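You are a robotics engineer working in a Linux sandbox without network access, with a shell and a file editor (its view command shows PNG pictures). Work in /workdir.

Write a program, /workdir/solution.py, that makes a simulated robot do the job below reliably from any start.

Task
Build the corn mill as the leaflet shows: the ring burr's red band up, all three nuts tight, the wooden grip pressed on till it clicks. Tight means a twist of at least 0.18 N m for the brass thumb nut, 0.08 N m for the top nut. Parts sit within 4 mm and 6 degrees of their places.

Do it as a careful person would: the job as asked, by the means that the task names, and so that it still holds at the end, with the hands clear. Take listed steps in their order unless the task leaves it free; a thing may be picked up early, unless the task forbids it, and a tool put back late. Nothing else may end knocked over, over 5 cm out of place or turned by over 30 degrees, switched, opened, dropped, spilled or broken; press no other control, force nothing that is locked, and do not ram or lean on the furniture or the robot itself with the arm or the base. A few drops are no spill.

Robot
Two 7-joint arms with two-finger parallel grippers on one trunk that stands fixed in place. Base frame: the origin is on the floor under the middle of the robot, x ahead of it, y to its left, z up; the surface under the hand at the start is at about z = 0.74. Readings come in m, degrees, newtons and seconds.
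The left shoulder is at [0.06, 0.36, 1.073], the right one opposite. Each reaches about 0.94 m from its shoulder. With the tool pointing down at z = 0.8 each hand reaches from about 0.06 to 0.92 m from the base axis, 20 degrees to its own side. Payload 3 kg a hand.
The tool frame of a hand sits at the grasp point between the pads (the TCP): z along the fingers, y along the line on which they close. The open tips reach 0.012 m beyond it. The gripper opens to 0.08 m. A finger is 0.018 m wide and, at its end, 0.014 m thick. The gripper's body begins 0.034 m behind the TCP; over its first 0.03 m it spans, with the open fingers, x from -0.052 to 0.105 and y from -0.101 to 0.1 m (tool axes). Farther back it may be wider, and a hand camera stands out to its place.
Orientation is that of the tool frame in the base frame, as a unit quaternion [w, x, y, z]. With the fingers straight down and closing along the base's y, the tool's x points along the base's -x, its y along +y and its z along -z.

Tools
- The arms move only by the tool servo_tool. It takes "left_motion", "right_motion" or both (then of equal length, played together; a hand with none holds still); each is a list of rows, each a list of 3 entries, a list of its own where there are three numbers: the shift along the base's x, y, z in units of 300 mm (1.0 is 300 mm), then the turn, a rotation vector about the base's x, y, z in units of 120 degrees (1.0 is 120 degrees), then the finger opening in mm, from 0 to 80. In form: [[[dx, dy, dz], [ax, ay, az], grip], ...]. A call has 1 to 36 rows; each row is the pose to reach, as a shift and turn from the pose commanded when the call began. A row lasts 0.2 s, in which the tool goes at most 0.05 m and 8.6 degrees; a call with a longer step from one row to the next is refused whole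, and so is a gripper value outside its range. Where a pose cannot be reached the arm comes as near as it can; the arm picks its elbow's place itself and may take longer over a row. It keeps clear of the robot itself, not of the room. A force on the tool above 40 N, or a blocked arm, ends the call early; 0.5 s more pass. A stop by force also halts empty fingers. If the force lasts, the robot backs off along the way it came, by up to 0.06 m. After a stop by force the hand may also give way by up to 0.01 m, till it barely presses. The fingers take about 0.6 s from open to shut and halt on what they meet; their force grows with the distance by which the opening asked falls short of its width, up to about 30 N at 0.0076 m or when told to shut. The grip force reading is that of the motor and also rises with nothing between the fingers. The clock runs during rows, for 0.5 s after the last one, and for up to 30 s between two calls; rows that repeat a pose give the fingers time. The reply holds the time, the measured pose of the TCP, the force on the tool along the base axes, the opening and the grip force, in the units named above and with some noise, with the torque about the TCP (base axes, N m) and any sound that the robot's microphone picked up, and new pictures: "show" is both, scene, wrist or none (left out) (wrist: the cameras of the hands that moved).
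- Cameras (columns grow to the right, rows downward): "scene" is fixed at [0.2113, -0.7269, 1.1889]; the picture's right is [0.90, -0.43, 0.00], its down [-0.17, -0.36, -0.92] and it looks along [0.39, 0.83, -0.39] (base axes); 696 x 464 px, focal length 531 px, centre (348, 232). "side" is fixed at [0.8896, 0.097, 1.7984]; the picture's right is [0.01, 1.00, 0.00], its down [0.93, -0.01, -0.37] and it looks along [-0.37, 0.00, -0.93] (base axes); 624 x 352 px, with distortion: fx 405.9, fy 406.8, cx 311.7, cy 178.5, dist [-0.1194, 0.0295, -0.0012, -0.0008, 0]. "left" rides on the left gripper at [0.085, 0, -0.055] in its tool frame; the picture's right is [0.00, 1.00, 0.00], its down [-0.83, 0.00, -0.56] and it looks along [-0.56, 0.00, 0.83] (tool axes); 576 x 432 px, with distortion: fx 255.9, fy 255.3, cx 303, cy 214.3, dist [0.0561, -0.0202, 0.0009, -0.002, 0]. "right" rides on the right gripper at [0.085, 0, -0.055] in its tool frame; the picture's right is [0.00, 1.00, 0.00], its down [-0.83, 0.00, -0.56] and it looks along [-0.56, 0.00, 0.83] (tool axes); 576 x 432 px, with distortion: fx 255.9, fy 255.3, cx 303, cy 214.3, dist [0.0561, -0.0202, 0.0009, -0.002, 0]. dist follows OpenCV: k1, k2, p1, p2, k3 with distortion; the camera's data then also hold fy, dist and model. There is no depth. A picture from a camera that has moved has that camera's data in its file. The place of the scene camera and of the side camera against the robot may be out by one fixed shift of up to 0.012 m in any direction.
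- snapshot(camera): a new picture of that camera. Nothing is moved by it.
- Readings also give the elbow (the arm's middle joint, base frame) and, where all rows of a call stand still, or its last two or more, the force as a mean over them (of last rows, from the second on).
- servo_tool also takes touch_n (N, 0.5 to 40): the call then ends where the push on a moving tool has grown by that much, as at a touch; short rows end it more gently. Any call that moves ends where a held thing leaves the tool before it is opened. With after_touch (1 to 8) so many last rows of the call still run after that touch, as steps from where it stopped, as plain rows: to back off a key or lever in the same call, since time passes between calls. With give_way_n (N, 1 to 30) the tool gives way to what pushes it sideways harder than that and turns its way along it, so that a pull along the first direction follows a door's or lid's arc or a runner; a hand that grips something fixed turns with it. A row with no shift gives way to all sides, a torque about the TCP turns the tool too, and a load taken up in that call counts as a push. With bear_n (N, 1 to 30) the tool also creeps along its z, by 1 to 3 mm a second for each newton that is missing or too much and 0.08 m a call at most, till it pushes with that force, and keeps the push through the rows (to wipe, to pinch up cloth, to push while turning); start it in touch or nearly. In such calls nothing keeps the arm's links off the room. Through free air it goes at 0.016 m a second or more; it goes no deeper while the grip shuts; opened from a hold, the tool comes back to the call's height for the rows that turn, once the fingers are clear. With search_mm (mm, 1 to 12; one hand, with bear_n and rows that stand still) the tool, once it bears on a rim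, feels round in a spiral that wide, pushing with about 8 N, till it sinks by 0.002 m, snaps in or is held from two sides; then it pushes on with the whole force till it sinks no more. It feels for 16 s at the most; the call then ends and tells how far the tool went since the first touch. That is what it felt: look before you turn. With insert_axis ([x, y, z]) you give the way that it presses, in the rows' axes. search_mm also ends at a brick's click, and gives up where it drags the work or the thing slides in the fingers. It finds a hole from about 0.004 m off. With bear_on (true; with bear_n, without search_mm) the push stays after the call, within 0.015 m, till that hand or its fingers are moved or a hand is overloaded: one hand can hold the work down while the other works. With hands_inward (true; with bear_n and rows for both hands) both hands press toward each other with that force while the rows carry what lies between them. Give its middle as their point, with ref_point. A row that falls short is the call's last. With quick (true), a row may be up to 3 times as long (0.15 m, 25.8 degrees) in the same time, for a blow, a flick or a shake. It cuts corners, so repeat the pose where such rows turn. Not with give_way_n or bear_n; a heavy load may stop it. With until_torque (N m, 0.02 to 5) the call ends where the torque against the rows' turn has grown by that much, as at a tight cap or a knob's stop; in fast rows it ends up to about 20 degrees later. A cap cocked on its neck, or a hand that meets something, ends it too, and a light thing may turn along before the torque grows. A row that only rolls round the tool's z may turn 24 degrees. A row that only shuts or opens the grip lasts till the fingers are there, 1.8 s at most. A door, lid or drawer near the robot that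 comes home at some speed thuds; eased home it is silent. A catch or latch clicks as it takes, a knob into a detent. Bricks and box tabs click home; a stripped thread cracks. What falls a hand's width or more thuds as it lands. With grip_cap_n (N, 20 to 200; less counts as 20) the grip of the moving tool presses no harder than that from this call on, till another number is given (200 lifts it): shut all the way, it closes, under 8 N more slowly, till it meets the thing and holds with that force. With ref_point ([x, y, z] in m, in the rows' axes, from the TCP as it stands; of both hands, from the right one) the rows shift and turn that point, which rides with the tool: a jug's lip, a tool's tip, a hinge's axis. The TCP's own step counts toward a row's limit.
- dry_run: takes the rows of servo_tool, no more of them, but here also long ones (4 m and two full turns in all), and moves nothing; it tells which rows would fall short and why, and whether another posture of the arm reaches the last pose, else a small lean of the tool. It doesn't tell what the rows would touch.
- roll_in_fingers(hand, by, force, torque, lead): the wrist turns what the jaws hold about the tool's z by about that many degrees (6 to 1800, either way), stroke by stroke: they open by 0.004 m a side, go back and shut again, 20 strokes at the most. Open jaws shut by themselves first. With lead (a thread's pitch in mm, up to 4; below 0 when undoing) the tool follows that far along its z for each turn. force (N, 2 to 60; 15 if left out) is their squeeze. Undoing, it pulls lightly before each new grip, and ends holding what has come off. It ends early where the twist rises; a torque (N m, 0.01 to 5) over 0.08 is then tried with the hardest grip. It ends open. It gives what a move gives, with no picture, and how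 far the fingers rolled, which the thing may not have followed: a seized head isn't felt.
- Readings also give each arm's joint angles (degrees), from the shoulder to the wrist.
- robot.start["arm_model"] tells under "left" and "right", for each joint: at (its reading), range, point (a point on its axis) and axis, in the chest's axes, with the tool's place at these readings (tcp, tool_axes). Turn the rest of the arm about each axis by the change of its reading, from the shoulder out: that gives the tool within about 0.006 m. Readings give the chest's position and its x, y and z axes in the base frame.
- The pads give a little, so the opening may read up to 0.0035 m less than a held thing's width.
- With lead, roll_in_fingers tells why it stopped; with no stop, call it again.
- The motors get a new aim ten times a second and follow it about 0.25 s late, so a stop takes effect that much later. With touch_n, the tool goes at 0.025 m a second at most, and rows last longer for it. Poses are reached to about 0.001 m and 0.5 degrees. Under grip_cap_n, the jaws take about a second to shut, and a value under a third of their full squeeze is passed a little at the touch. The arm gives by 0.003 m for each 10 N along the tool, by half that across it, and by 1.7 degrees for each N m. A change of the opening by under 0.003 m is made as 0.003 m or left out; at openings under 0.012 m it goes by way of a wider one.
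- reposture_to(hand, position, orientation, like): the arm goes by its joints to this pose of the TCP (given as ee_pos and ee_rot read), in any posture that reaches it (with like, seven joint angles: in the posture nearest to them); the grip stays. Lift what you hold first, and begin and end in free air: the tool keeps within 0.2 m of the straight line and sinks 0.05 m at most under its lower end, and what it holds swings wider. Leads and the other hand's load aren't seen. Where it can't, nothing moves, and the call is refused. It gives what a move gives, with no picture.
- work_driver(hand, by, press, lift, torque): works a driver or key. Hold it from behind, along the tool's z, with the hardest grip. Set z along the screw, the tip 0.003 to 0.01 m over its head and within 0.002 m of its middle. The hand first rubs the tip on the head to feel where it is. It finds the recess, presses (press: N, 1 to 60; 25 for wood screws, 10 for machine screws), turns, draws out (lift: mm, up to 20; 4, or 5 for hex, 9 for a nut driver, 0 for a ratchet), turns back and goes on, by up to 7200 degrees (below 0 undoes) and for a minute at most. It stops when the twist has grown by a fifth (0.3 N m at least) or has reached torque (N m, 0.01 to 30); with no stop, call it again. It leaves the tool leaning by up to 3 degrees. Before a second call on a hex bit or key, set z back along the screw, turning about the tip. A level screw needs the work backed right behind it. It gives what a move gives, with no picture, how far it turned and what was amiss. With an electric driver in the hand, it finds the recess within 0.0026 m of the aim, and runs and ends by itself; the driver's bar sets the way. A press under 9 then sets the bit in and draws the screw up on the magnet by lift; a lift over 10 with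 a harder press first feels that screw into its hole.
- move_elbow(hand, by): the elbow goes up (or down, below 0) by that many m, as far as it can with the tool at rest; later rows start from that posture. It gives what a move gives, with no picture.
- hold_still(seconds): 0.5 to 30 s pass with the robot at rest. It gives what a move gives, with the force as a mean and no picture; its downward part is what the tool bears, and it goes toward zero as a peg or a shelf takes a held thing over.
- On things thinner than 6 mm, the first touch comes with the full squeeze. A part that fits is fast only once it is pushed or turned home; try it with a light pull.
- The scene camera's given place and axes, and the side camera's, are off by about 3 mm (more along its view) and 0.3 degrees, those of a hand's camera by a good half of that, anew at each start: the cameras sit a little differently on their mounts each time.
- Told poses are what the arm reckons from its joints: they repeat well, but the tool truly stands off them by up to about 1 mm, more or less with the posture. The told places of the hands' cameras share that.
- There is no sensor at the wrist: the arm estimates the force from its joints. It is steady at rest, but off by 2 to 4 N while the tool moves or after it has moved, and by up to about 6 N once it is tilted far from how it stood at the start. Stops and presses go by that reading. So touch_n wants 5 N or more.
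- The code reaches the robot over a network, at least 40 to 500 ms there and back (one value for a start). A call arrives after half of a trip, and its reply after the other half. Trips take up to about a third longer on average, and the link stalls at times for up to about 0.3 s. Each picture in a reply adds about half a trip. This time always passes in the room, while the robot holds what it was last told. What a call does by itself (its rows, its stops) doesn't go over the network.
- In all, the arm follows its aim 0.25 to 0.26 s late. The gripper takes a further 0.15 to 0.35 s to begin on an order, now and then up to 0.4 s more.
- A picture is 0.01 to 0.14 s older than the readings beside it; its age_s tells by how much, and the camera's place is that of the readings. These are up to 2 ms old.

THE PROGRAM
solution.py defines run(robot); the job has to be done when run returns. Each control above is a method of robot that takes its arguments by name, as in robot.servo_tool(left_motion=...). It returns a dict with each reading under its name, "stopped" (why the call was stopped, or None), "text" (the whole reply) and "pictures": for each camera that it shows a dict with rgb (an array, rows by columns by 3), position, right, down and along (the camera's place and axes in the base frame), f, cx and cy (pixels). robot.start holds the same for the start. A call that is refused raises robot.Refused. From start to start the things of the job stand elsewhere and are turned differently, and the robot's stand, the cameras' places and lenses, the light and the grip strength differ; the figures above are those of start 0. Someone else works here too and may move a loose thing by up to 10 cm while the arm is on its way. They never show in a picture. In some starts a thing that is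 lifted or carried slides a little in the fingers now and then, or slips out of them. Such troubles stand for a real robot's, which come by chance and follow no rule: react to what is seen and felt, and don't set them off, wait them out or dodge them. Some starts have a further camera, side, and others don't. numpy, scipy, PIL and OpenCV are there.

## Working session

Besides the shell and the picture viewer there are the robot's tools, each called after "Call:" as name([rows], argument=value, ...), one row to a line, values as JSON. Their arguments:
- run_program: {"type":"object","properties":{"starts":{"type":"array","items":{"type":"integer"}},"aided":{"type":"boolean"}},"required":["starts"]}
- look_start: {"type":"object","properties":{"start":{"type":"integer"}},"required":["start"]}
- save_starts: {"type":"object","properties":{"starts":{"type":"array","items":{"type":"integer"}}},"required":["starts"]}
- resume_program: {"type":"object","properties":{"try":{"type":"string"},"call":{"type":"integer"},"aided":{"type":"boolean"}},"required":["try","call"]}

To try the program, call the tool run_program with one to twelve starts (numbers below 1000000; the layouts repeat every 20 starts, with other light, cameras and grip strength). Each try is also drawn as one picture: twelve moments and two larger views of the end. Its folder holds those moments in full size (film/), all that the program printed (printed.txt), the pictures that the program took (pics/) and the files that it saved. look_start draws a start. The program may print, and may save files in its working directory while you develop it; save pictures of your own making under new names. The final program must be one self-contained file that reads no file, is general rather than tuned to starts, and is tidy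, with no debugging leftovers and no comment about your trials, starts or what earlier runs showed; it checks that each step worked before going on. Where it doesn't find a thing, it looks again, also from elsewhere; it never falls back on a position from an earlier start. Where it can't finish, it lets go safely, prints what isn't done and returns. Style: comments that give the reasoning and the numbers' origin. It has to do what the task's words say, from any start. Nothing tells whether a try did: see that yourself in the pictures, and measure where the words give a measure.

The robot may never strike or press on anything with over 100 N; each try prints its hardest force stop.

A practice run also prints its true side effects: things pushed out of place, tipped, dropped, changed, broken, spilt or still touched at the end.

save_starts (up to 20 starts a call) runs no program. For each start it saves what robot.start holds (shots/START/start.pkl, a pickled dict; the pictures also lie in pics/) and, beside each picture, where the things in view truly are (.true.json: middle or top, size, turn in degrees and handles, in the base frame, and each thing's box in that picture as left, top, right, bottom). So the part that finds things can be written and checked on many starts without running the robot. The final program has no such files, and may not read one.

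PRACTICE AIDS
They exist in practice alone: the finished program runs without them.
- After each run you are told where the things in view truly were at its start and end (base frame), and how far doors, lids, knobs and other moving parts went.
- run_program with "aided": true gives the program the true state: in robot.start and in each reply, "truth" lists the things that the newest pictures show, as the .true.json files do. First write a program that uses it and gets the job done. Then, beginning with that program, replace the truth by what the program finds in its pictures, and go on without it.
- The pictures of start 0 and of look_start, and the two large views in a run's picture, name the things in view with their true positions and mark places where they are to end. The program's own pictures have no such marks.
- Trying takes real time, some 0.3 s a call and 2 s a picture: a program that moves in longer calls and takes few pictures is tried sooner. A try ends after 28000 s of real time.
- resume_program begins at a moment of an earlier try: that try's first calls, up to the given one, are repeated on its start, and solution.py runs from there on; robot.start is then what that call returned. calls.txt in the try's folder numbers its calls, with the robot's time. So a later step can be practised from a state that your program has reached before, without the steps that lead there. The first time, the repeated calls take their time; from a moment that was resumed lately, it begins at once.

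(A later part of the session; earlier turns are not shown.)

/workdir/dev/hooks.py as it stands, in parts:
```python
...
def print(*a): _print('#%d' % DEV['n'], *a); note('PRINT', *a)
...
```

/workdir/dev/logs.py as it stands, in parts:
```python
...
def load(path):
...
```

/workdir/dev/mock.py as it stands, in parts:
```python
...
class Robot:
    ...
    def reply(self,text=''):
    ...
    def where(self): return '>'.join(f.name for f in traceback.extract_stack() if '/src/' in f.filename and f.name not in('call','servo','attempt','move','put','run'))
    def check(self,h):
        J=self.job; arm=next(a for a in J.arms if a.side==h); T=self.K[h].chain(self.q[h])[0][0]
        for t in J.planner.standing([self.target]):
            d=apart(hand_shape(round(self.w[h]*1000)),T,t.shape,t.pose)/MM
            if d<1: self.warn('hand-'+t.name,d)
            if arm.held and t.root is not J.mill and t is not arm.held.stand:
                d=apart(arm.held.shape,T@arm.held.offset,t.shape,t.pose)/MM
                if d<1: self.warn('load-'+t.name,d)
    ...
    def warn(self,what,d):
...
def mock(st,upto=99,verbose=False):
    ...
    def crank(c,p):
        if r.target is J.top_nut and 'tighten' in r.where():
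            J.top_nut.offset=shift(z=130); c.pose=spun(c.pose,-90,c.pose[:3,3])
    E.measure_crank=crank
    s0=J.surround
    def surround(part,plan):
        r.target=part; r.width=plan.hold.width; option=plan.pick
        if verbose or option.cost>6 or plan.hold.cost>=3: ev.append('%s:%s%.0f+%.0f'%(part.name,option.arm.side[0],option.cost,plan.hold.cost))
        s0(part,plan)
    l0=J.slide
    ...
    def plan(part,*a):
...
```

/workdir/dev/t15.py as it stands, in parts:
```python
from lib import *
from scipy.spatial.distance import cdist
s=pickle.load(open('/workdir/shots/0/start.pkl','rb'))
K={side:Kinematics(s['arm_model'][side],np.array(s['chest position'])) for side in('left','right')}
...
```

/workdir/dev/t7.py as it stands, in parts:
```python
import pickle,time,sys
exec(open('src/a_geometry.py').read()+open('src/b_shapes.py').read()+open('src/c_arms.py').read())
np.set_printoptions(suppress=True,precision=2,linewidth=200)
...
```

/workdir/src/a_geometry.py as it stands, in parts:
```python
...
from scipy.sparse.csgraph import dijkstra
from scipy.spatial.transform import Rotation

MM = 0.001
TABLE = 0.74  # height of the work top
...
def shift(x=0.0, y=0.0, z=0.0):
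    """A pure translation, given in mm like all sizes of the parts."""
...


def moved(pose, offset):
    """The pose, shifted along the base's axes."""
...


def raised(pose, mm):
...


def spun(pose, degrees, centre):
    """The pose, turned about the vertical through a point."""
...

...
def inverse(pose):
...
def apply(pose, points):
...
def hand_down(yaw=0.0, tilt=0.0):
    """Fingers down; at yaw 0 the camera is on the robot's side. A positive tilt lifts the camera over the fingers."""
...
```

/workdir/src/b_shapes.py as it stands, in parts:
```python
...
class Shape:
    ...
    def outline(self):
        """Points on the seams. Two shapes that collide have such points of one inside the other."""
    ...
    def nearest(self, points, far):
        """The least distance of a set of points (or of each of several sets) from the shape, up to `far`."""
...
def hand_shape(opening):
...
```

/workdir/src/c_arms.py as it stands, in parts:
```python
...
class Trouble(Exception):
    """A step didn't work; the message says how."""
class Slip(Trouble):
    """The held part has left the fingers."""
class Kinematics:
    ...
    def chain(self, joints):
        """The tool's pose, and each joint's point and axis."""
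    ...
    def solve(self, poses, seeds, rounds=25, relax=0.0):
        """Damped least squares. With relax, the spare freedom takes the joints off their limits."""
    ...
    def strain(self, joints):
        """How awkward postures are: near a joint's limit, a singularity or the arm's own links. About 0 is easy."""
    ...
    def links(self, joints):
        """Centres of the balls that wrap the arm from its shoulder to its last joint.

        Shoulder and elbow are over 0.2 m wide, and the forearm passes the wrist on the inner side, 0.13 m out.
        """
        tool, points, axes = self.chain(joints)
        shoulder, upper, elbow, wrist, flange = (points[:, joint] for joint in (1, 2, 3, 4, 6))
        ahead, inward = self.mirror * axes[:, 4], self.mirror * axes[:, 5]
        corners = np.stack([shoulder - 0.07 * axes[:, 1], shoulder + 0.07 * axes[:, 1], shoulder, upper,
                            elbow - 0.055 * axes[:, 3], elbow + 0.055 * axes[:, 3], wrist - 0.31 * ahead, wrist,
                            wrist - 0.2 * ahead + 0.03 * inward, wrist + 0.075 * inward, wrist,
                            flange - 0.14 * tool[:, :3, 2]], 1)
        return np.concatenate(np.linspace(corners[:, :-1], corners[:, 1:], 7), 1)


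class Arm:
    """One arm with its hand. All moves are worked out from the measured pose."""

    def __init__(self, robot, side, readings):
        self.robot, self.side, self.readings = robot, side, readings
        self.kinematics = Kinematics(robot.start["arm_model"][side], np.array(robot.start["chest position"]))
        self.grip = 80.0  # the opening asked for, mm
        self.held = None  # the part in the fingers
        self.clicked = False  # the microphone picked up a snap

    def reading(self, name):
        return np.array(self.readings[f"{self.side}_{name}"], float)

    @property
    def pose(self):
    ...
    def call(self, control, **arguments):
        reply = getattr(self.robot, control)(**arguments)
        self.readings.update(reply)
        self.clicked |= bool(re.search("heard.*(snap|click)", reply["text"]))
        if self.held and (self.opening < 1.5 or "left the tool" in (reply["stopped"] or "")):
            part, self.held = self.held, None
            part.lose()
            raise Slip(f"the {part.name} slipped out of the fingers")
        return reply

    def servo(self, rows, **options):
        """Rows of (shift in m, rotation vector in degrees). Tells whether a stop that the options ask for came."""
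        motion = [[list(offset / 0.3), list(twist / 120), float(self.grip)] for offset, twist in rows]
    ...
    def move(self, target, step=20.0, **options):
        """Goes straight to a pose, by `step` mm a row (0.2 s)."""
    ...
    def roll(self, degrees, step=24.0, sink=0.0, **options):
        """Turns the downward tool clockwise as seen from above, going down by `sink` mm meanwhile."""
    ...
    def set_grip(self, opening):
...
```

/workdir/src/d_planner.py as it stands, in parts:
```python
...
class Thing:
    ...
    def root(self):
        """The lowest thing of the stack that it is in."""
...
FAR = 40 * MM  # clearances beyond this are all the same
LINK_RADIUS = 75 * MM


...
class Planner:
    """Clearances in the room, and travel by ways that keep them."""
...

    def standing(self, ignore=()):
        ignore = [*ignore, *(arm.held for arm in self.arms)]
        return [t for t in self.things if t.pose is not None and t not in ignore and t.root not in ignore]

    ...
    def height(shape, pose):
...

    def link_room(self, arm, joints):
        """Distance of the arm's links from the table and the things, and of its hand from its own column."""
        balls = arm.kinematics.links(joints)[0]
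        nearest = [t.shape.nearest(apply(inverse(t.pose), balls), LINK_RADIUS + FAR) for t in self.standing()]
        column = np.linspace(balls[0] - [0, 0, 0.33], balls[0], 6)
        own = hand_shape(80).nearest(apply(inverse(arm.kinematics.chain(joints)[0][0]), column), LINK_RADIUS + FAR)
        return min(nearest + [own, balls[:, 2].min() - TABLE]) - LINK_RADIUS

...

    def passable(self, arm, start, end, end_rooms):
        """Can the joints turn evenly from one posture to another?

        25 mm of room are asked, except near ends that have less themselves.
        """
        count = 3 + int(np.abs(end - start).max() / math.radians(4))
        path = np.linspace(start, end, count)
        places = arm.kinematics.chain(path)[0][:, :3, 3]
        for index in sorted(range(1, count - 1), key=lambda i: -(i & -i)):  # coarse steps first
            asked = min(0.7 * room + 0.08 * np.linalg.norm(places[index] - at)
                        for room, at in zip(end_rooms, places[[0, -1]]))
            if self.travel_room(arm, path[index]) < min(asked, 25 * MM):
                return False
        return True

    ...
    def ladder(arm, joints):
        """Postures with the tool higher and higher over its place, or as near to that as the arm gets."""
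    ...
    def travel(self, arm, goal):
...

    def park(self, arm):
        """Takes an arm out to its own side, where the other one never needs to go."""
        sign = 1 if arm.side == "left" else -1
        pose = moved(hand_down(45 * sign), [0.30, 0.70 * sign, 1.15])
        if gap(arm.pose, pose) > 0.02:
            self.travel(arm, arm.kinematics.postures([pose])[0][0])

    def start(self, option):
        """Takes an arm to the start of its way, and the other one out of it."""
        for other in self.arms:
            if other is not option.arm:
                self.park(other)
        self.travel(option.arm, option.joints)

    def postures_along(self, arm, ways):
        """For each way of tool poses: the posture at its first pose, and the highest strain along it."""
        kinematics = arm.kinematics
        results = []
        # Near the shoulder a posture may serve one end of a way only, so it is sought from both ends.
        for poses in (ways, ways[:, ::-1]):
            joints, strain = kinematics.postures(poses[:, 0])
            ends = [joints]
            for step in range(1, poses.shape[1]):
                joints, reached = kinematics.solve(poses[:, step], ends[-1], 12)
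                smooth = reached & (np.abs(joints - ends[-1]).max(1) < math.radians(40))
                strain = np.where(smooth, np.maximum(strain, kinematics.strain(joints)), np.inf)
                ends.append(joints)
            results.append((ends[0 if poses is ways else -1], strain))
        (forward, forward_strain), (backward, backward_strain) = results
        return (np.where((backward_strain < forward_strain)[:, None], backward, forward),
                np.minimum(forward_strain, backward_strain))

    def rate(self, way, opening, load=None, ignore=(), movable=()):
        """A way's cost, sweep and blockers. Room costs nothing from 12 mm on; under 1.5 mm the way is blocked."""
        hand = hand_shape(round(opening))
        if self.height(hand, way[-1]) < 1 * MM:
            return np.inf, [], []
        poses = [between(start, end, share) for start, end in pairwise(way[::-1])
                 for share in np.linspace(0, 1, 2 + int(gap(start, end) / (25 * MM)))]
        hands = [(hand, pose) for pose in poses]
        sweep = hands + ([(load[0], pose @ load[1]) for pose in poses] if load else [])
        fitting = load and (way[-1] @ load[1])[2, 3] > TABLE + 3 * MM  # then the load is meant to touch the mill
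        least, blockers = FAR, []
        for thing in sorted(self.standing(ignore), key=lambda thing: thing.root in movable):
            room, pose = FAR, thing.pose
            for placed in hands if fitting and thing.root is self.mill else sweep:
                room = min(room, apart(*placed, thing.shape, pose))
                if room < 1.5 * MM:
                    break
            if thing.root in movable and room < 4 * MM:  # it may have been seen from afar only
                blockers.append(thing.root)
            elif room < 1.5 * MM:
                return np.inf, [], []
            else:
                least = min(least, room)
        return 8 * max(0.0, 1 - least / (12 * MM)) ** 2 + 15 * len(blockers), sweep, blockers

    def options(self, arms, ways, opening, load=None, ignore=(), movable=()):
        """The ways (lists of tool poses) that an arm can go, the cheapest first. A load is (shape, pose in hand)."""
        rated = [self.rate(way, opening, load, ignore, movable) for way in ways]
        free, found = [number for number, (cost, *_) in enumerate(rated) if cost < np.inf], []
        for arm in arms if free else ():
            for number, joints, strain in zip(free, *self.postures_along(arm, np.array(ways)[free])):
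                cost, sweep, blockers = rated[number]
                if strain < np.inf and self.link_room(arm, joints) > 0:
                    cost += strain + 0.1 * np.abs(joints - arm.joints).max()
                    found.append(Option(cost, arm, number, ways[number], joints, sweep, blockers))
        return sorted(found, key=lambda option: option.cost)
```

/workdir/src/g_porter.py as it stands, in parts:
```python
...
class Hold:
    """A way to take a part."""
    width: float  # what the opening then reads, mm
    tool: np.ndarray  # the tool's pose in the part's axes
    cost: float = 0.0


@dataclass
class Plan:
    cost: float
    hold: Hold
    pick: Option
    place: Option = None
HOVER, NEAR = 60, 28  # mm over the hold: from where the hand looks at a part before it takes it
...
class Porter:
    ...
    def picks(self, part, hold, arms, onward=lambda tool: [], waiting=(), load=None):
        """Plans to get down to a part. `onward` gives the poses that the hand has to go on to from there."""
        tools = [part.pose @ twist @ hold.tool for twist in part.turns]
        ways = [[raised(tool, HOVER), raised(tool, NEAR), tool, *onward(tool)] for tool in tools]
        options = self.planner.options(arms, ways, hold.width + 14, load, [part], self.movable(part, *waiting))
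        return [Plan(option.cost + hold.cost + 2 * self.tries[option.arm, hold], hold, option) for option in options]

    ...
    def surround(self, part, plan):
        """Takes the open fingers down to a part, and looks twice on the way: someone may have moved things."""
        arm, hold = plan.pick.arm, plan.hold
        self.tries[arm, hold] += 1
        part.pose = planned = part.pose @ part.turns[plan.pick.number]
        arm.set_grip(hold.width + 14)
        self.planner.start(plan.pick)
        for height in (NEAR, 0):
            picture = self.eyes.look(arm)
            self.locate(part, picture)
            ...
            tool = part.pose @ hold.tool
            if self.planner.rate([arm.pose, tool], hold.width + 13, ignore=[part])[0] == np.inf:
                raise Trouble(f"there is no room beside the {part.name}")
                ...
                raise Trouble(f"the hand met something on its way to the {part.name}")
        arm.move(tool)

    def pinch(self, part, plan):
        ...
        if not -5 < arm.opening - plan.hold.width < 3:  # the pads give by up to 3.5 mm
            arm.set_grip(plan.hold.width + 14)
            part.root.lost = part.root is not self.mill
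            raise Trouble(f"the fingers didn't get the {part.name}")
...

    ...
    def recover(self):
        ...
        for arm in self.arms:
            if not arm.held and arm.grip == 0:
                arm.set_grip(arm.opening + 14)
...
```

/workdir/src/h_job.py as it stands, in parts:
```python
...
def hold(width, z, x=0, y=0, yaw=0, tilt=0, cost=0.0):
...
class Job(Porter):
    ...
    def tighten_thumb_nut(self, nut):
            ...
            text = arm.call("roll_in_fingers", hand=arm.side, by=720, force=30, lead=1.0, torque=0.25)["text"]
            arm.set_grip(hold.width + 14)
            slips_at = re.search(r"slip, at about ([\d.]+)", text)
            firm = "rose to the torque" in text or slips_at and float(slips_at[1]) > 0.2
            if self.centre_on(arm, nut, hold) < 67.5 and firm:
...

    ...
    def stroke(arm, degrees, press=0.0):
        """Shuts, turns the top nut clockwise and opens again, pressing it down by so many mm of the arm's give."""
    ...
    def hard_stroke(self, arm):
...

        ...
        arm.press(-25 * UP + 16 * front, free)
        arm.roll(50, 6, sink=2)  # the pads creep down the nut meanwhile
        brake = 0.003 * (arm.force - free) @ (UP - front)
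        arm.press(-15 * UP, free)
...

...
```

```bash
cd /workdir && cat src/e_fit.py
```

```text
# ---------------------------------------------------------------- pictures, and shapes fitted to their edges

class Picture:
    """A camera's picture. `covers` lists (shape, pose) of what may stand between the camera and a thing."""

    def __init__(self, shot, pose, covers=()):
        self.rgb = shot["rgb"].astype(np.float32)
        self.pose, self.eye, self.covers = pose, pose[:3, 3], list(covers)
        # The told centre counts from the frame's corner, the arrays from the middle of the first pixel.
        self.lens = np.array([[shot["f"], 0, shot["cx"] - 0.5], [0, shot.get("fy", shot["f"]), shot["cy"] - 0.5],
                              [0, 0, 1]])
        self.distortion = np.array(shot.get("dist", np.zeros(5)), float)
        self.size = np.array(self.rgb.shape[1::-1])
        self.spread = {}

    def project(self, points):
        local = (points - self.eye) @ self.pose[:3, :3]
        depth = np.maximum(local[..., 2], 1e-3)
        x, y = local[..., 0] / depth, local[..., 1] / depth
        k1, k2, p1, p2, k3 = self.distortion
        r2 = np.minimum(x * x + y * y, 3)  # far outside the picture the lens model would fold back
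        scale = 1 + r2 * (k1 + r2 * (k2 + r2 * k3))
        bent = np.stack([x * scale + 2 * p1 * x * y + p2 * (r2 + 2 * x * x),
                         y * scale + 2 * p2 * x * y + p1 * (r2 + 2 * y * y)], -1)
        return bent * np.diag(self.lens)[:2] + self.lens[:2, 2]

    def on_plane(self, pixels, height):
        """Where the pixels' rays meet a level plane."""
        flat = cv2.undistortPoints(np.array(pixels, float).reshape(-1, 1, 2), self.lens, self.distortion)[:, 0]
        rays = np.c_[flat, np.ones(len(flat))] @ self.pose[:3, :3].T
        return self.eye + rays * (height - self.eye[2]) / np.minimum(rays[:, 2:], -1e-3)

    def pixel_size(self, point):
        return np.linalg.norm(point - self.eye) / self.lens[0, 0]

    def shows(self, points, covers=()):
        """Which points lie in the frame with nothing in front of them."""
        pixels = self.project(points)
        seen = ((pixels > 4) & (pixels < self.size - 5)).all(1) & ((points - self.eye) @ self.pose[:3, 2] > 0.02)
        for shape, pose in [*self.covers, *covers]:
            back = inverse(pose)
            seen[seen] = ~shape.hides(apply(back, points[seen]), apply(back, self.eye), 1 * MM)
        return seen

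    @staticmethod
    def sample(image, pixels):
        flat = pixels.reshape(-1, pixels.shape[-2], 2).astype(np.float32)
        found = cv2.remap(image, flat, None, cv2.INTER_LINEAR, borderMode=cv2.BORDER_REPLICATE)
        return found.reshape(pixels.shape[:-1] + image.shape[2:])

    def painted(self, placed):
        """The pixels that some (shape, pose) cover, each of their solids taken as convex."""
        mask = np.zeros(self.rgb.shape[:2], np.uint8)
        for shape, pose in placed:
            for points in shape.hulls:
                points = apply(pose, points)
                points = points[(points - self.eye) @ self.pose[:3, 2] > 0.01]
                if len(points):
                    cv2.fillConvexPoly(mask, cv2.convexHull(np.rint(self.project(points)).astype(np.int32)), 1)
        return cv2.dilate(mask, np.ones((5, 5), np.uint8)) > 0

    @cached_property
    def ground(self):
        """For each pixel the point of the table's plane behind it."""
        pixels = np.indices(self.size).T
        return self.on_plane(pixels, TABLE).reshape(self.rgb.shape)

    @cached_property
    def tints(self):
        """log(red / green) and log(blue / green) of each pixel: its colour without its brightness."""
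        logs = np.log(cv2.GaussianBlur(self.rgb, (0, 0), 1) + 8)
        return logs[..., ::2] - logs[..., 1:2]

    @cached_property
    def slopes(self):
        """The change of colour per pixel, to the right and downward, as a share of the brightness thereabouts."""
        smooth = cv2.GaussianBlur(self.rgb, (0, 0), 0.6)
        level = cv2.GaussianBlur(self.rgb.mean(2), (0, 0), 5)[..., None] + 40
        return [cv2.Scharr(smooth, -1, *way, scale=1 / 32) / level for way in ((1, 0), (0, 1))]

    def contrast(self, pixels, normals):
        """How strongly an edge with that normal shows at the pixels; an edge that runs otherwise counts for nothing."""
        right, down = (self.sample(slope, pixels) for slope in self.slopes)
        across = np.linalg.norm(right * normals[..., :1] + down * normals[..., 1:], axis=-1)
        along = np.linalg.norm(right * normals[..., 1:] - down * normals[..., :1], axis=-1)
        return across, across > 2 * along

    @cached_property
    def ridges(self):
        """The sharp edges, thinned to lines, with strengths up to 255, sorted into eight maps by their direction."""
        right, down = self.slopes
        angle = 0.5 * np.arctan2(2 * (right * down).sum(2), (right * right - down * down).sum(2))
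        size = np.sqrt((right * right + down * down).sum(2))
        grid, normal = np.indices(size.shape)[::-1].transpose(1, 2, 0), np.stack([np.cos(angle), np.sin(angle)], -1)
        crest = size >= np.maximum(self.sample(size, grid + normal), self.sample(size, grid - normal))
        strength = np.where(crest, clarity(size), 0)
        off = np.abs(wrap(np.degrees(angle) - 22.5 * np.arange(8)[:, None, None], 180))
        return (255 * strength * np.clip((33 - off) / 15, 0, 1)).astype(np.uint8)

    def nearness(self, radius):
        """`ridges`, spread so that an edge still counts half at `radius` pixels from it."""
        if radius not in self.spread:
            kernel = cv2.getStructuringElement(cv2.MORPH_ELLIPSE, (2 * radius + 1,) * 2)
            maps = [cv2.GaussianBlur(cv2.dilate(ridge, kernel), (0, 0), 0.6 * radius) for ridge in self.ridges]
            self.spread[radius] = np.array(maps)
        return self.spread[radius]


def clarity(contrast):
    """0 for the slopes of grain and soft shadows, toward 1 for the edges of things."""
    return contrast ** 2 / (contrast ** 2 + 0.04 ** 2)


class Outline:
    """The edges of a shape that a picture should show while the shape is near the given pose."""

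    def __init__(self, picture, shape, pose, covers=(), spacing=3.0):
        self.picture = picture
        step = 0.7 * spacing * picture.pixel_size(apply(pose, shape.middle))
        eye = apply(inverse(pose), picture.eye)
        edges = shape.edges(eye, step)
        # Edges that point away from the camera are thinned out, so that each pixel of an edge counts alike.
        ends = picture.project(apply(pose, np.stack([edges[:, :3], edges[:, :3] + step * edges[:, 3:]])))
        lengths = np.minimum(np.linalg.norm(ends[1] - ends[0], axis=1) / spacing, 1)
        edges = edges[np.diff(np.floor(np.cumsum(lengths)), prepend=0) > 0]
        edges = edges[picture.shows(apply(pose, edges[:, :3]), covers)]
        self.edges = edges[~shape.hides(edges[:, :3], eye, -0.1 * MM)]

    def __len__(self):
        return len(self.edges)

    def draw(self, pose):
        """The edges' pixels and normals in the picture."""
        pixels = self.picture.project(apply(pose, self.edges[:, :3]))
        ahead = self.picture.project(apply(pose, self.edges[:, :3] + 0.1 * MM * self.edges[:, 3:]))
        return pixels, unit(ahead - pixels)[:, ::-1] * [1, -1]

    def find(self, pose, reach):
        """For each point the offset (pixels) along its normal to the likeliest edge, and how clear that edge is."""
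        pixels, normals = self.draw(pose)
        steps = np.arange(-reach - 0.5, reach + 0.6, 0.5)
        across, straight = self.picture.contrast(pixels[:, None] + steps[:, None] * normals[:, None], normals[:, None])
        before, here, after = across[:, :-2], across[:, 1:-1], across[:, 2:]
        clear = clarity(here) * ((here >= before) & (here > after) & straight[:, 1:-1])
        best = np.arange(len(pixels)), (clear * np.exp(-(steps[1:-1] / reach) ** 2)).argmax(1)
        bend = np.minimum(before[best] - 2 * here[best] + after[best], -1e-9)
        return steps[1:-1][best[1]] + np.clip(0.25 * (before[best] - after[best]) / bend, -0.25, 0.25), clear[best]


def nudged(pose, change, frame):
    """The pose, shifted (mm) and turned (degrees) by six numbers along and about the axes of a frame."""
    step = shift(*change[:3])
    step[:3, :3] = Rotation.from_rotvec(change[3:], degrees=True).as_matrix()
    return frame @ step @ inverse(frame) @ pose


@dataclass
class Fit:
    pose: np.ndarray
    support: float  # the share of the expected edges that the pictures do show
    points: int  # how many edge points were expected


def support_of(found):
    return found.support


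def fit(shape, pose, pictures, spread, covers=(), frame=None, prior=None, reaches=(4, 3, 2, 1.5, 1.5)):
    """Moves a shape till its edges lie on those in the pictures.

    `spread` tells how far (mm, degrees) it may well be from `prior` along and about each axis of `frame`, 0 for not
    at all. Both are the first pose unless they are given.
    """
    prior = pose if prior is None else prior
    frame = prior if frame is None else frame
    spread = np.array(spread, float)
    free = np.flatnonzero(spread)
    offset = inverse(frame) @ pose @ inverse(prior) @ frame
    change = np.r_[offset[:3, 3] / MM, Rotation.from_matrix(offset[:3, :3]).as_rotvec(degrees=True)]
    for count, reach in enumerate(reaches):
        if count % 3 == 0:
            outlines = [o for o in (Outline(picture, shape, pose, covers) for picture in pictures) if len(o)]
            if not outlines:
                return Fit(pose, 0.0, 0)
        slopes = []
        for outline in outlines:
            pixels, normals = outline.draw(pose)
            tried = [outline.draw(nudged(prior, change + 0.05 * np.eye(6)[axis], frame))[0] for axis in free]
            slopes.append((((np.array(tried) - pixels) / 0.05) * normals).sum(2).T)
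        slopes = np.vstack(slopes)
        offsets, clear = np.hstack([outline.find(pose, reach) for outline in outlines])
        step = np.zeros(len(free))
        for width in (reach, reach / 2, reach / 3):
            # Neighbouring points err alike, so each weighs as if it were good to 2 pixels only.
            weights = clear / (1 + ((offsets - slopes @ step) / width) ** 2) ** 2 / 2 ** 2
            step = np.linalg.solve((slopes.T * weights) @ slopes + np.diag(spread[free] ** -2),
                                   (slopes.T * weights) @ offsets - change[free] / spread[free] ** 2)
        change[free] += step
        pose = nudged(prior, change, frame)
    return Fit(pose, float(np.mean(clear * np.exp(-((offsets - slopes @ step) / 1.2) ** 2))), len(clear))


def scan(shape, pose, pictures, reach, step, yaws=(0,), covers=(), axes=np.eye(3)[:2], pivot=None):
    """Tries a shape all over a grid (mm, along two axes) and at several yaws. Gives the pose that meets most edges."""
    pivot = apply(pose, shape.middle) if pivot is None else pivot
    steps = np.arange(-round(reach / step), round(reach / step) + 1) * step * MM
    offsets = np.stack(np.meshgrid(steps, steps), -1).reshape(-1, 2) @ axes
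    offsets = offsets[np.linalg.norm(offsets, axis=1) < (reach + step / 2) * MM]
    scores, drawn_at = [], None
    for yaw in yaws:
        turned = spun(pose, yaw, pivot)
        if drawn_at is None or abs(yaw - drawn_at) > 20:
            outlines = [o for o in (Outline(picture, shape, turned, covers, 5) for picture in pictures) if len(o)]
            drawn_at = yaw
        total = np.zeros(len(offsets))
        for outline in outlines:
            picture, middle = outline.picture, apply(turned, shape.middle)
            maps = picture.nearness(max(1, round(0.6 * step * MM / picture.pixel_size(middle))))
            pixels, normals = outline.draw(turned)
            way = np.rint(np.arctan2(normals[:, 1], normals[:, 0]) / (np.pi / 8)).astype(int) % 8
            points = apply(turned, outline.edges[:, :3])
            slopes = np.stack([picture.project(points + MM * axis) - pixels for axis in np.eye(3)]) / MM
            places = pixels + (offsets @ slopes.reshape(3, -1)).reshape(len(offsets), -1, 2)
            places = np.clip(places + 0.5, 0, picture.size - 1).astype(int)
            total += maps[way, places[..., 1], places[..., 0]].sum(1)
        scores.append(total / (10 + sum(map(len, outlines))))
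    yaw, offset = np.unravel_index(np.argmax(scores), np.shape(scores))
    return moved(spun(pose, yaws[yaw], pivot), offsets[offset])
```

```bash
cd /workdir && python - <<'E'
def edit(p,*pairs):
    s=open(p).read()
    for a,b in pairs:
        assert s.count(a)==1,(p,a,s.count(a))
        s=s.replace(a,b)
    open(p,'w').write(s)
s=open('src/d_planner.py').read()
old=s[s.index("    def link_room(self, arm, joints):"):s.index("    def passable(")]
new='''    def link_room(self, arm, joints, parked=False):
        """For each posture: how far the links are from the table and the things, and the arm from the other one."""
        far, other = LINK_RADIUS + 2 * FAR, self.other(arm)
        tools, balls = arm.kinematics.chain(joints)[0], arm.kinematics.links(joints)
        outer = [t.shape.nearest(apply(inverse(t.pose), balls), far) for t in self.standing()]
        its = other.kinematics.balls(other.parking if parked else other.joints)
        in_hand = (np.vstack([its, arm.kinematics.column]) - tools[:, None, :3, 3]) @ tools[:, :3, :3]
        between_links = cdist(balls.reshape(-1, 3), its).reshape(len(balls), -1).min(1) - LINK_RADIUS
        return np.minimum(np.min([*outer, balls[..., 2].min(1) - TABLE], 0) - arm.berth,
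                          np.minimum(hand_shape(80).nearest(in_hand, far), between_links) - SELF_GAP) - LINK_RADIUS

    def travel_room(self, arm, joints):
        """The least clearance of the whole arm with its load."""
        tool = arm.kinematics.chain(joints)[0][0]
        shapes = [(hand_shape(round(arm.opening)), tool)]
        shapes += [(arm.held.shape, tool @ arm.held.offset)] if arm.held else []
        return min([*self.link_room(arm, joints)] + [min(self.room(*placed), self.height(*placed)) for placed in shapes])

'''
old2=s[s.index("    def park(self, arm):"):s.index("    def rate(")]
new2='''    def park(self, arm):
        if np.abs(arm.joints - arm.parking).max() > 0.1:
            self.travel(arm, arm.parking)

    def start(self, option):
        """Takes an arm to the start of its way, and the other one out of it."""
        self.park(self.other(option.arm))
        self.travel(option.arm, option.joints)

    def postures_along(self, arm, ways):
        """For each way of tool poses: the posture at its first pose, and the cost of the worst one along it."""
        kinematics = arm.kinematics
        results = []
        # Near the shoulder a posture may serve one end of a way only, so it is sought from both ends.
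        for order in (slice(None), slice(None, None, -1)):
            poses = ways.transpose(1, 0, 2, 3)[order]
            joints, cost = kinematics.postures(poses[0])
            postures = [joints]
            for targets in poses[1:]:
                joints, reached = kinematics.solve(targets, postures[-1], 12)
                smooth = reached & (np.abs(joints - postures[-1]).max(1) < math.radians(40))
                cost = np.where(smooth, np.maximum(cost, kinematics.strain(joints)), np.inf)
                postures.append(joints)
            room = np.min([self.link_room(arm, joints, parked=True) for joints in postures], 0)
            cost += np.where(room > 4 * MM, 8 * np.maximum(0, 1 - room / (30 * MM)) ** 2, np.inf)
            results.append((postures[order][0], cost))
        (forward, forward_cost), (backward, backward_cost) = results
        return (np.where((backward_cost < forward_cost)[:, None], backward, forward),
                np.minimum(forward_cost, backward_cost))

'''
edit('src/d_planner.py',(old,new),(old2,new2),
("LINK_RADIUS = 75 * MM\n","LINK_RADIUS = 60 * MM\nSELF_GAP = 28 * MM  # the robot refuses postures in which it comes nearer to itself\n"),
("    def standing(self, ignore=()):","    def other(self, arm):\n        return next(each for each in self.arms if each is not arm)\n\n    def standing(self, ignore=()):"),
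("                if strain < np.inf and self.link_room(arm, joints) > 0:","                if strain < np.inf:"))
edit('src/a_geometry.py',("from scipy.spatial.transform","from scipy.spatial.distance import cdist\nfrom scipy.spatial.transform"))
edit('src/c_arms.py',
("""        return np.concatenate(np.linspace(corners[:, :-1], corners[:, 1:], 7), 1)

""","""        return np.concatenate(np.linspace(corners[:, :-1], corners[:, 1:], 7), 1)

    def balls(self, joints):
        \"\"\"Centres of balls that wrap the whole arm in one posture, with its column and its hand.\"\"\"
        hand = apply(self.chain(joints)[0][0], hand_shape(80).outline[::50])
        return np.vstack([self.column, self.links(joints)[0], hand])

"""),
("""        self.clicked = False  # the microphone picked up a snap
""","""        self.clicked = False  # the microphone picked up a snap
        self.berth = 0.0  # the extra room that its links are given, once they have touched something
        # Where it waits: out on its own side, where the other arm never needs to go.
        sign = -self.kinematics.mirror
        self.parking = self.kinematics.postures([moved(hand_down(45 * sign), [0.30, 0.70 * sign, 1.15])])[0][0]
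"""),
("""            raise Slip(f"the {part.name} slipped out of the fingers")
""","""            raise Slip(f"the {part.name} slipped out of the fingers")
        if "leant on" in reply["text"]:
            self.berth += 10 * MM
            raise Trouble(f"the {self.side} arm touched something")
"""))
edit('src/g_porter.py',
("""    cost: float = 0.0

""","""    cost: float = 0.0

    @property
    def opening(self):
        \"\"\"For the way down to the part. Fingers that only press on it are shut all along.\"\"\"
        return self.width and self.width + 14

"""),
("self.planner.options(arms, ways, hold.width + 14, load","self.planner.options(arms, ways, hold.opening, load"),
("        arm.set_grip(hold.width + 14)\n        self.planner.start(plan.pick)\n        for height in (NEAR, 0):","        arm.set_grip(hold.opening)\n        self.planner.start(plan.pick)\n        for height in (NEAR, 4):"),
("hold.width + 13, ignore","hold.opening - 1, ignore"),
("        arm.move(tool)\n","        arm.move(tool, 2)\n"),
("            arm.set_grip(plan.hold.width + 14)\n            part.root.lost","            arm.set_grip(plan.hold.opening)\n            part.root.lost"),
("        arm.set_grip(plan.hold.width + 14)\n        arm.move(raised(arm.pose, HOVER))","        arm.set_grip(plan.hold.opening)\n        arm.move(raised(arm.pose, HOVER))"),
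("if not arm.held and arm.grip == 0:","if not arm.held and arm.grip == 0 and arm.opening > 1.5:"))
edit('src/h_job.py',
("            arm.set_grip(hold.width + 14)\n            slips_at","            arm.set_grip(hold.opening)\n            slips_at"),
("        arm.roll(50, 6, sink=2)  # the pads creep down the nut meanwhile\n","        with suppress(Trouble):  # a stop by force only leaves the brake weak\n            arm.roll(50, 6, sink=1.7)  # the pads creep down the nut meanwhile\n"))
E
python - <<'E'
import re
p='/workdir/dev/mock.py'; s=open(p).read()
s=s.replace("""            J.top_nut.offset=shift(z=130); c.pose=spun(c.pose,-90,c.pose[:3,3])
""","""            J.top_nut.offset=shift(z=130); c.pose=spun(c.pose,-90,c.pose[:3,3])
        if 'point_crank' in r.where(): c.pose=J.mill.pose@shift(z=170)
        return True
    def hard(arm):
        J.stroke(arm,170); return 0.12
    J.hard_stroke=hard
""")
s=s.replace("""        for t in J.planner.standing([self.target]):
""","""        d=J.planner.link_room(arm,self.q[h])[0]/MM
        if d<3: self.warn('links',d)
        for t in J.planner.standing([self.target]):
""")
open(p,'w').write(s)
E
cd /workdir && (timeout 550 python dev/mock.py 3 2 6 0 1 > v/m1.txt 2>&1 & timeout 550 python dev/mock.py 4 5 7 8 9 > v/m2.txt 2>&1; wait; cat v/m1.txt v/m2.txt | cut -c1-400)
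```

```text
3 sim 517 calls 307 cpu 95 >drawer:15 ASIDE:spacer bridge:r0+4
2 sim 560 calls 335 cpu 117 >drawer:16 ASIDE:thumb nut NOPLAN:crank ASIDE:crank SLID crank 69 NOPLAN:crank ASIDE:crank SLID crank 45 [Trouble: no free way for the left arm.] [Trouble: no free way for the left arm.] [Trouble: no free way for the left arm.] top nut:l0+4 [Trouble: no free way for the left arm.]
6 sim 504 calls 304 cpu 117 NOPLAN:bridge ASIDE:bridge SLID bridge 22 bridge:r5+4 [Trouble: no free way for the left arm.] [Trouble: no free way for the left arm.]
0 sim 462 calls 282 cpu 72 
1 sim 475 calls 287 cpu 78 
4 sim 465 calls 283 cpu 92 
5 sim 509 calls 303 cpu 102 drawer:l7+0 NOPLAN:bridge ASIDE:bridge SLID bridge 215
7 sim 497 calls 299 cpu 97 >drawer:15 ASIDE:grip thumb nut:r0+4
8 sim 515 calls 306 cpu 94 >drawer:17 ASIDE:crank bridge:l3+4 top nut:r1+4
9 sim 509 calls 309 cpu 86 >drawer:30 ASIDE:peg block SLID peg block 43 SLID peg block 43
```

```bash
cd /workdir/dev && cat > t16.py <<'E'
from mock import *
r0=Planner.route
def route(self,arm,goal):
    R=r0(self,arm,goal)
    if R is None:
        print('NO ROUTE',arm.side,'from',np.degrees(arm.joints).round(),'to',np.degrees(goal).round(),'held',arm.held and arm.held.name, 'at',arm.pose[:3,3],arm.kinematics.chain(goal)[0][0][:3,3])
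        for q in (arm.joints,goal):
            print('  ',[(round(self.travel_room(arm,j)/MM),round(self.link_room(arm,j)[0]/MM)) for j in self.ladder(arm,q)])
    return R
Planner.route=route
mock(int(sys.argv[1]),16)
E
python t16.py 2 & python t16.py 6; wait
```

```text
NO ROUTE left from [-53. -26.  -1. 133.  -1.  73.  -9.] to [  29.   74.   65.   78.  -67.   70. -191.] held None at [0.3  0.7  1.15] [ 0.3  -0.32  0.82]
   [(40, 52), (40, 52)]
   [(17, 17), (9, 9), (4, 4), (-4, -4), (-3, -3), (22, 22), (16, 16)]
NO ROUTE left from [-53. -26.  -1. 133.  -1.  73.  -9.] to [  29.   74.   65.   78.  -67.   70. -191.] held None at [0.3  0.7  1.15] [ 0.3  -0.32  0.82]
   [(40, 52), (40, 52)]
   [(17, 17), (9, 9), (4, 4), (-4, -4), (-3, -3), (22, 22), (16, 16)]
6 sim 392 calls 229 cpu 71 NOPLAN:bridge ASIDE:bridge SLID bridge 22 bridge:r5+4 [Trouble: no free way for the left arm.] [Trouble: no free way for the left arm.]
NO ROUTE left from [-53. -26.  -1. 133.  -1.  73.  -9.] to [  27.   62.   56.   91.  -58.   60. -180.] held None at [0.3  0.7  1.15] [ 0.28 -0.28  0.82]
   [(40, 52), (40, 52)]
   [(23, 23), (5, 5), (-12, -12), (-17, -17), (-17, -17), (11, 11), (17, 17)]
NO ROUTE left from [-53. -26.  -1. 133.  -1.  73.  -9.] to [  27.   62.   56.   91.  -58.   60. -180.] held None at [0.3  0.7  1.15] [ 0.28 -0.28  0.82]
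   [(40, 52), (40, 52)]
   [(23, 23), (5, 5), (-12, -12), (-17, -17), (-17, -17), (11, 11), (17, 17)]
NO ROUTE left from [-53. -26.  -1. 133.  -1.  73.  -9.] to [  27.   62.   56.   91.  -58.   60. -180.] held None at [0.3  0.7  1.15] [ 0.28 -0.28  0.82]
   [(40, 52), (40, 52)]
   [(23, 23), (5, 5), (-12, -12), (-17, -17), (-17, -17), (11, 11), (17, 17)]
NO ROUTE left from [-53. -26.  -1. 133.  -1.  73.  -9.] to [ 63.  39.   7. 110. -15.  12.  11.] held None at [0.3  0.7  1.15] [ 0.28 -0.29  0.82]
   [(40, 52), (40, 52)]
   [(33, 33), (7, 7), (-12, -12), (-22, -22), (-22, -22), (2, 2), (18, 18)]
2 sim 448 calls 260 cpu 98 >drawer:16 ASIDE:thumb nut NOPLAN:crank ASIDE:crank SLID crank 69 NOPLAN:crank ASIDE:crank SLID crank 45 [Trouble: no free way for the left arm.] [Trouble: no free way for the left arm.] [Trouble: no free way for the left arm.] top nut:l0+4 [Trouble: no free way for the left arm.]
```

```bash
cd /workdir && cat > dev/ed.py <<'E'
def edit(p,*pairs):
    p='/workdir/src/'+p if not p.startswith('/') else p
    s=open(p).read()
    for a,b in pairs:
        assert s.count(a)==1,(p,a,s.count(a))
        s=s.replace(a,b)
    open(p,'w').write(s)
def span(p,a,b):
    s=open('/workdir/src/'+p).read(); i=s.index(a); return s[i:s.index(b,i)]
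E
cd dev && python - <<'E'
from ed import *
edit('d_planner.py',
("""            room = np.min([self.link_room(arm, joints, parked=True) for joints in postures], 0)
""","""            postures = postures[order]
            coming_down = kinematics.solve(shift(z=130) @ ways[:, 0], postures[0], 10)[0]
            room = np.min([self.link_room(arm, joints, parked=True) for joints in (coming_down, *postures)], 0)
"""),("postures[order][0], cost","postures[0], cost"))
E
cd /workdir && (timeout 570 python dev/mock.py 2 6 10 11 12 13 > v/m1.txt 2>&1 & timeout 570 python dev/mock.py 14 15 16 17 18 19 > v/m2.txt 2>&1; wait; cat v/m1.txt v/m2.txt | cut -c1-400)
```

```text
2 sim 567 calls 335 cpu 109 >drawer:16 ASIDE:thumb nut NOPLAN:crank ASIDE:crank SLID crank 69 NOPLAN:crank ASIDE:crank SLID crank 45 top nut:l0+4
6 sim 497 calls 300 cpu 115 NOPLAN:bridge ASIDE:bridge SLID bridge 22 bridge:r5+4
10 sim 484 calls 294 cpu 106 ASIDE:hopper
11 sim 473 calls 286 cpu 91 
12 sim 544 calls 322 cpu 99 NOPLAN:cone burr ASIDE:cone burr spacer:l0+4 NOPLAN:crank ASIDE:crank SLID crank 88
14 sim 262 calls 148 cpu 108 NOPLAN:bridge ASIDE:bridge SLID bridge 109 NOPLAN:thumb nut ASIDE:thumb nut [Trouble: no hand gets at the thumb nut.] NOPLAN:thumb nut ASIDE:thumb nut [Trouble: no hand gets at the thumb nut.] NOPLAN:thumb nut ASIDE:thumb nut [Trouble: no hand gets at the thumb nut.] NOPLAN:thumb nut ASIDE:thumb nut [Trouble: no hand gets at the thumb nut.] NOPLAN:thumb nut ASIDE:thumb
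15 sim 499 calls 300 cpu 86 >drawer:15 ASIDE:top nut
16 sim 461 calls 276 cpu 138 >drawer:16 ASIDE:crank NOPLAN:grip ASIDE:grip [Trouble: no hand gets at the grip.] NOPLAN:grip ASIDE:grip [Trouble: no hand gets at the grip.] NOPLAN:grip ASIDE:grip [Trouble: no hand gets at the grip.] NOPLAN:grip ASIDE:grip [Trouble: no hand gets at the grip.] NOPLAN:grip ASIDE:grip [Trouble: no hand gets at the grip.] NOPLAN:grip ASIDE:grip [Trouble: no hand gets at
17 sim 471 calls 285 cpu 89 crank:r7+0
18 sim 497 calls 299 cpu 100 >drawer:16 ASIDE:top nut
```

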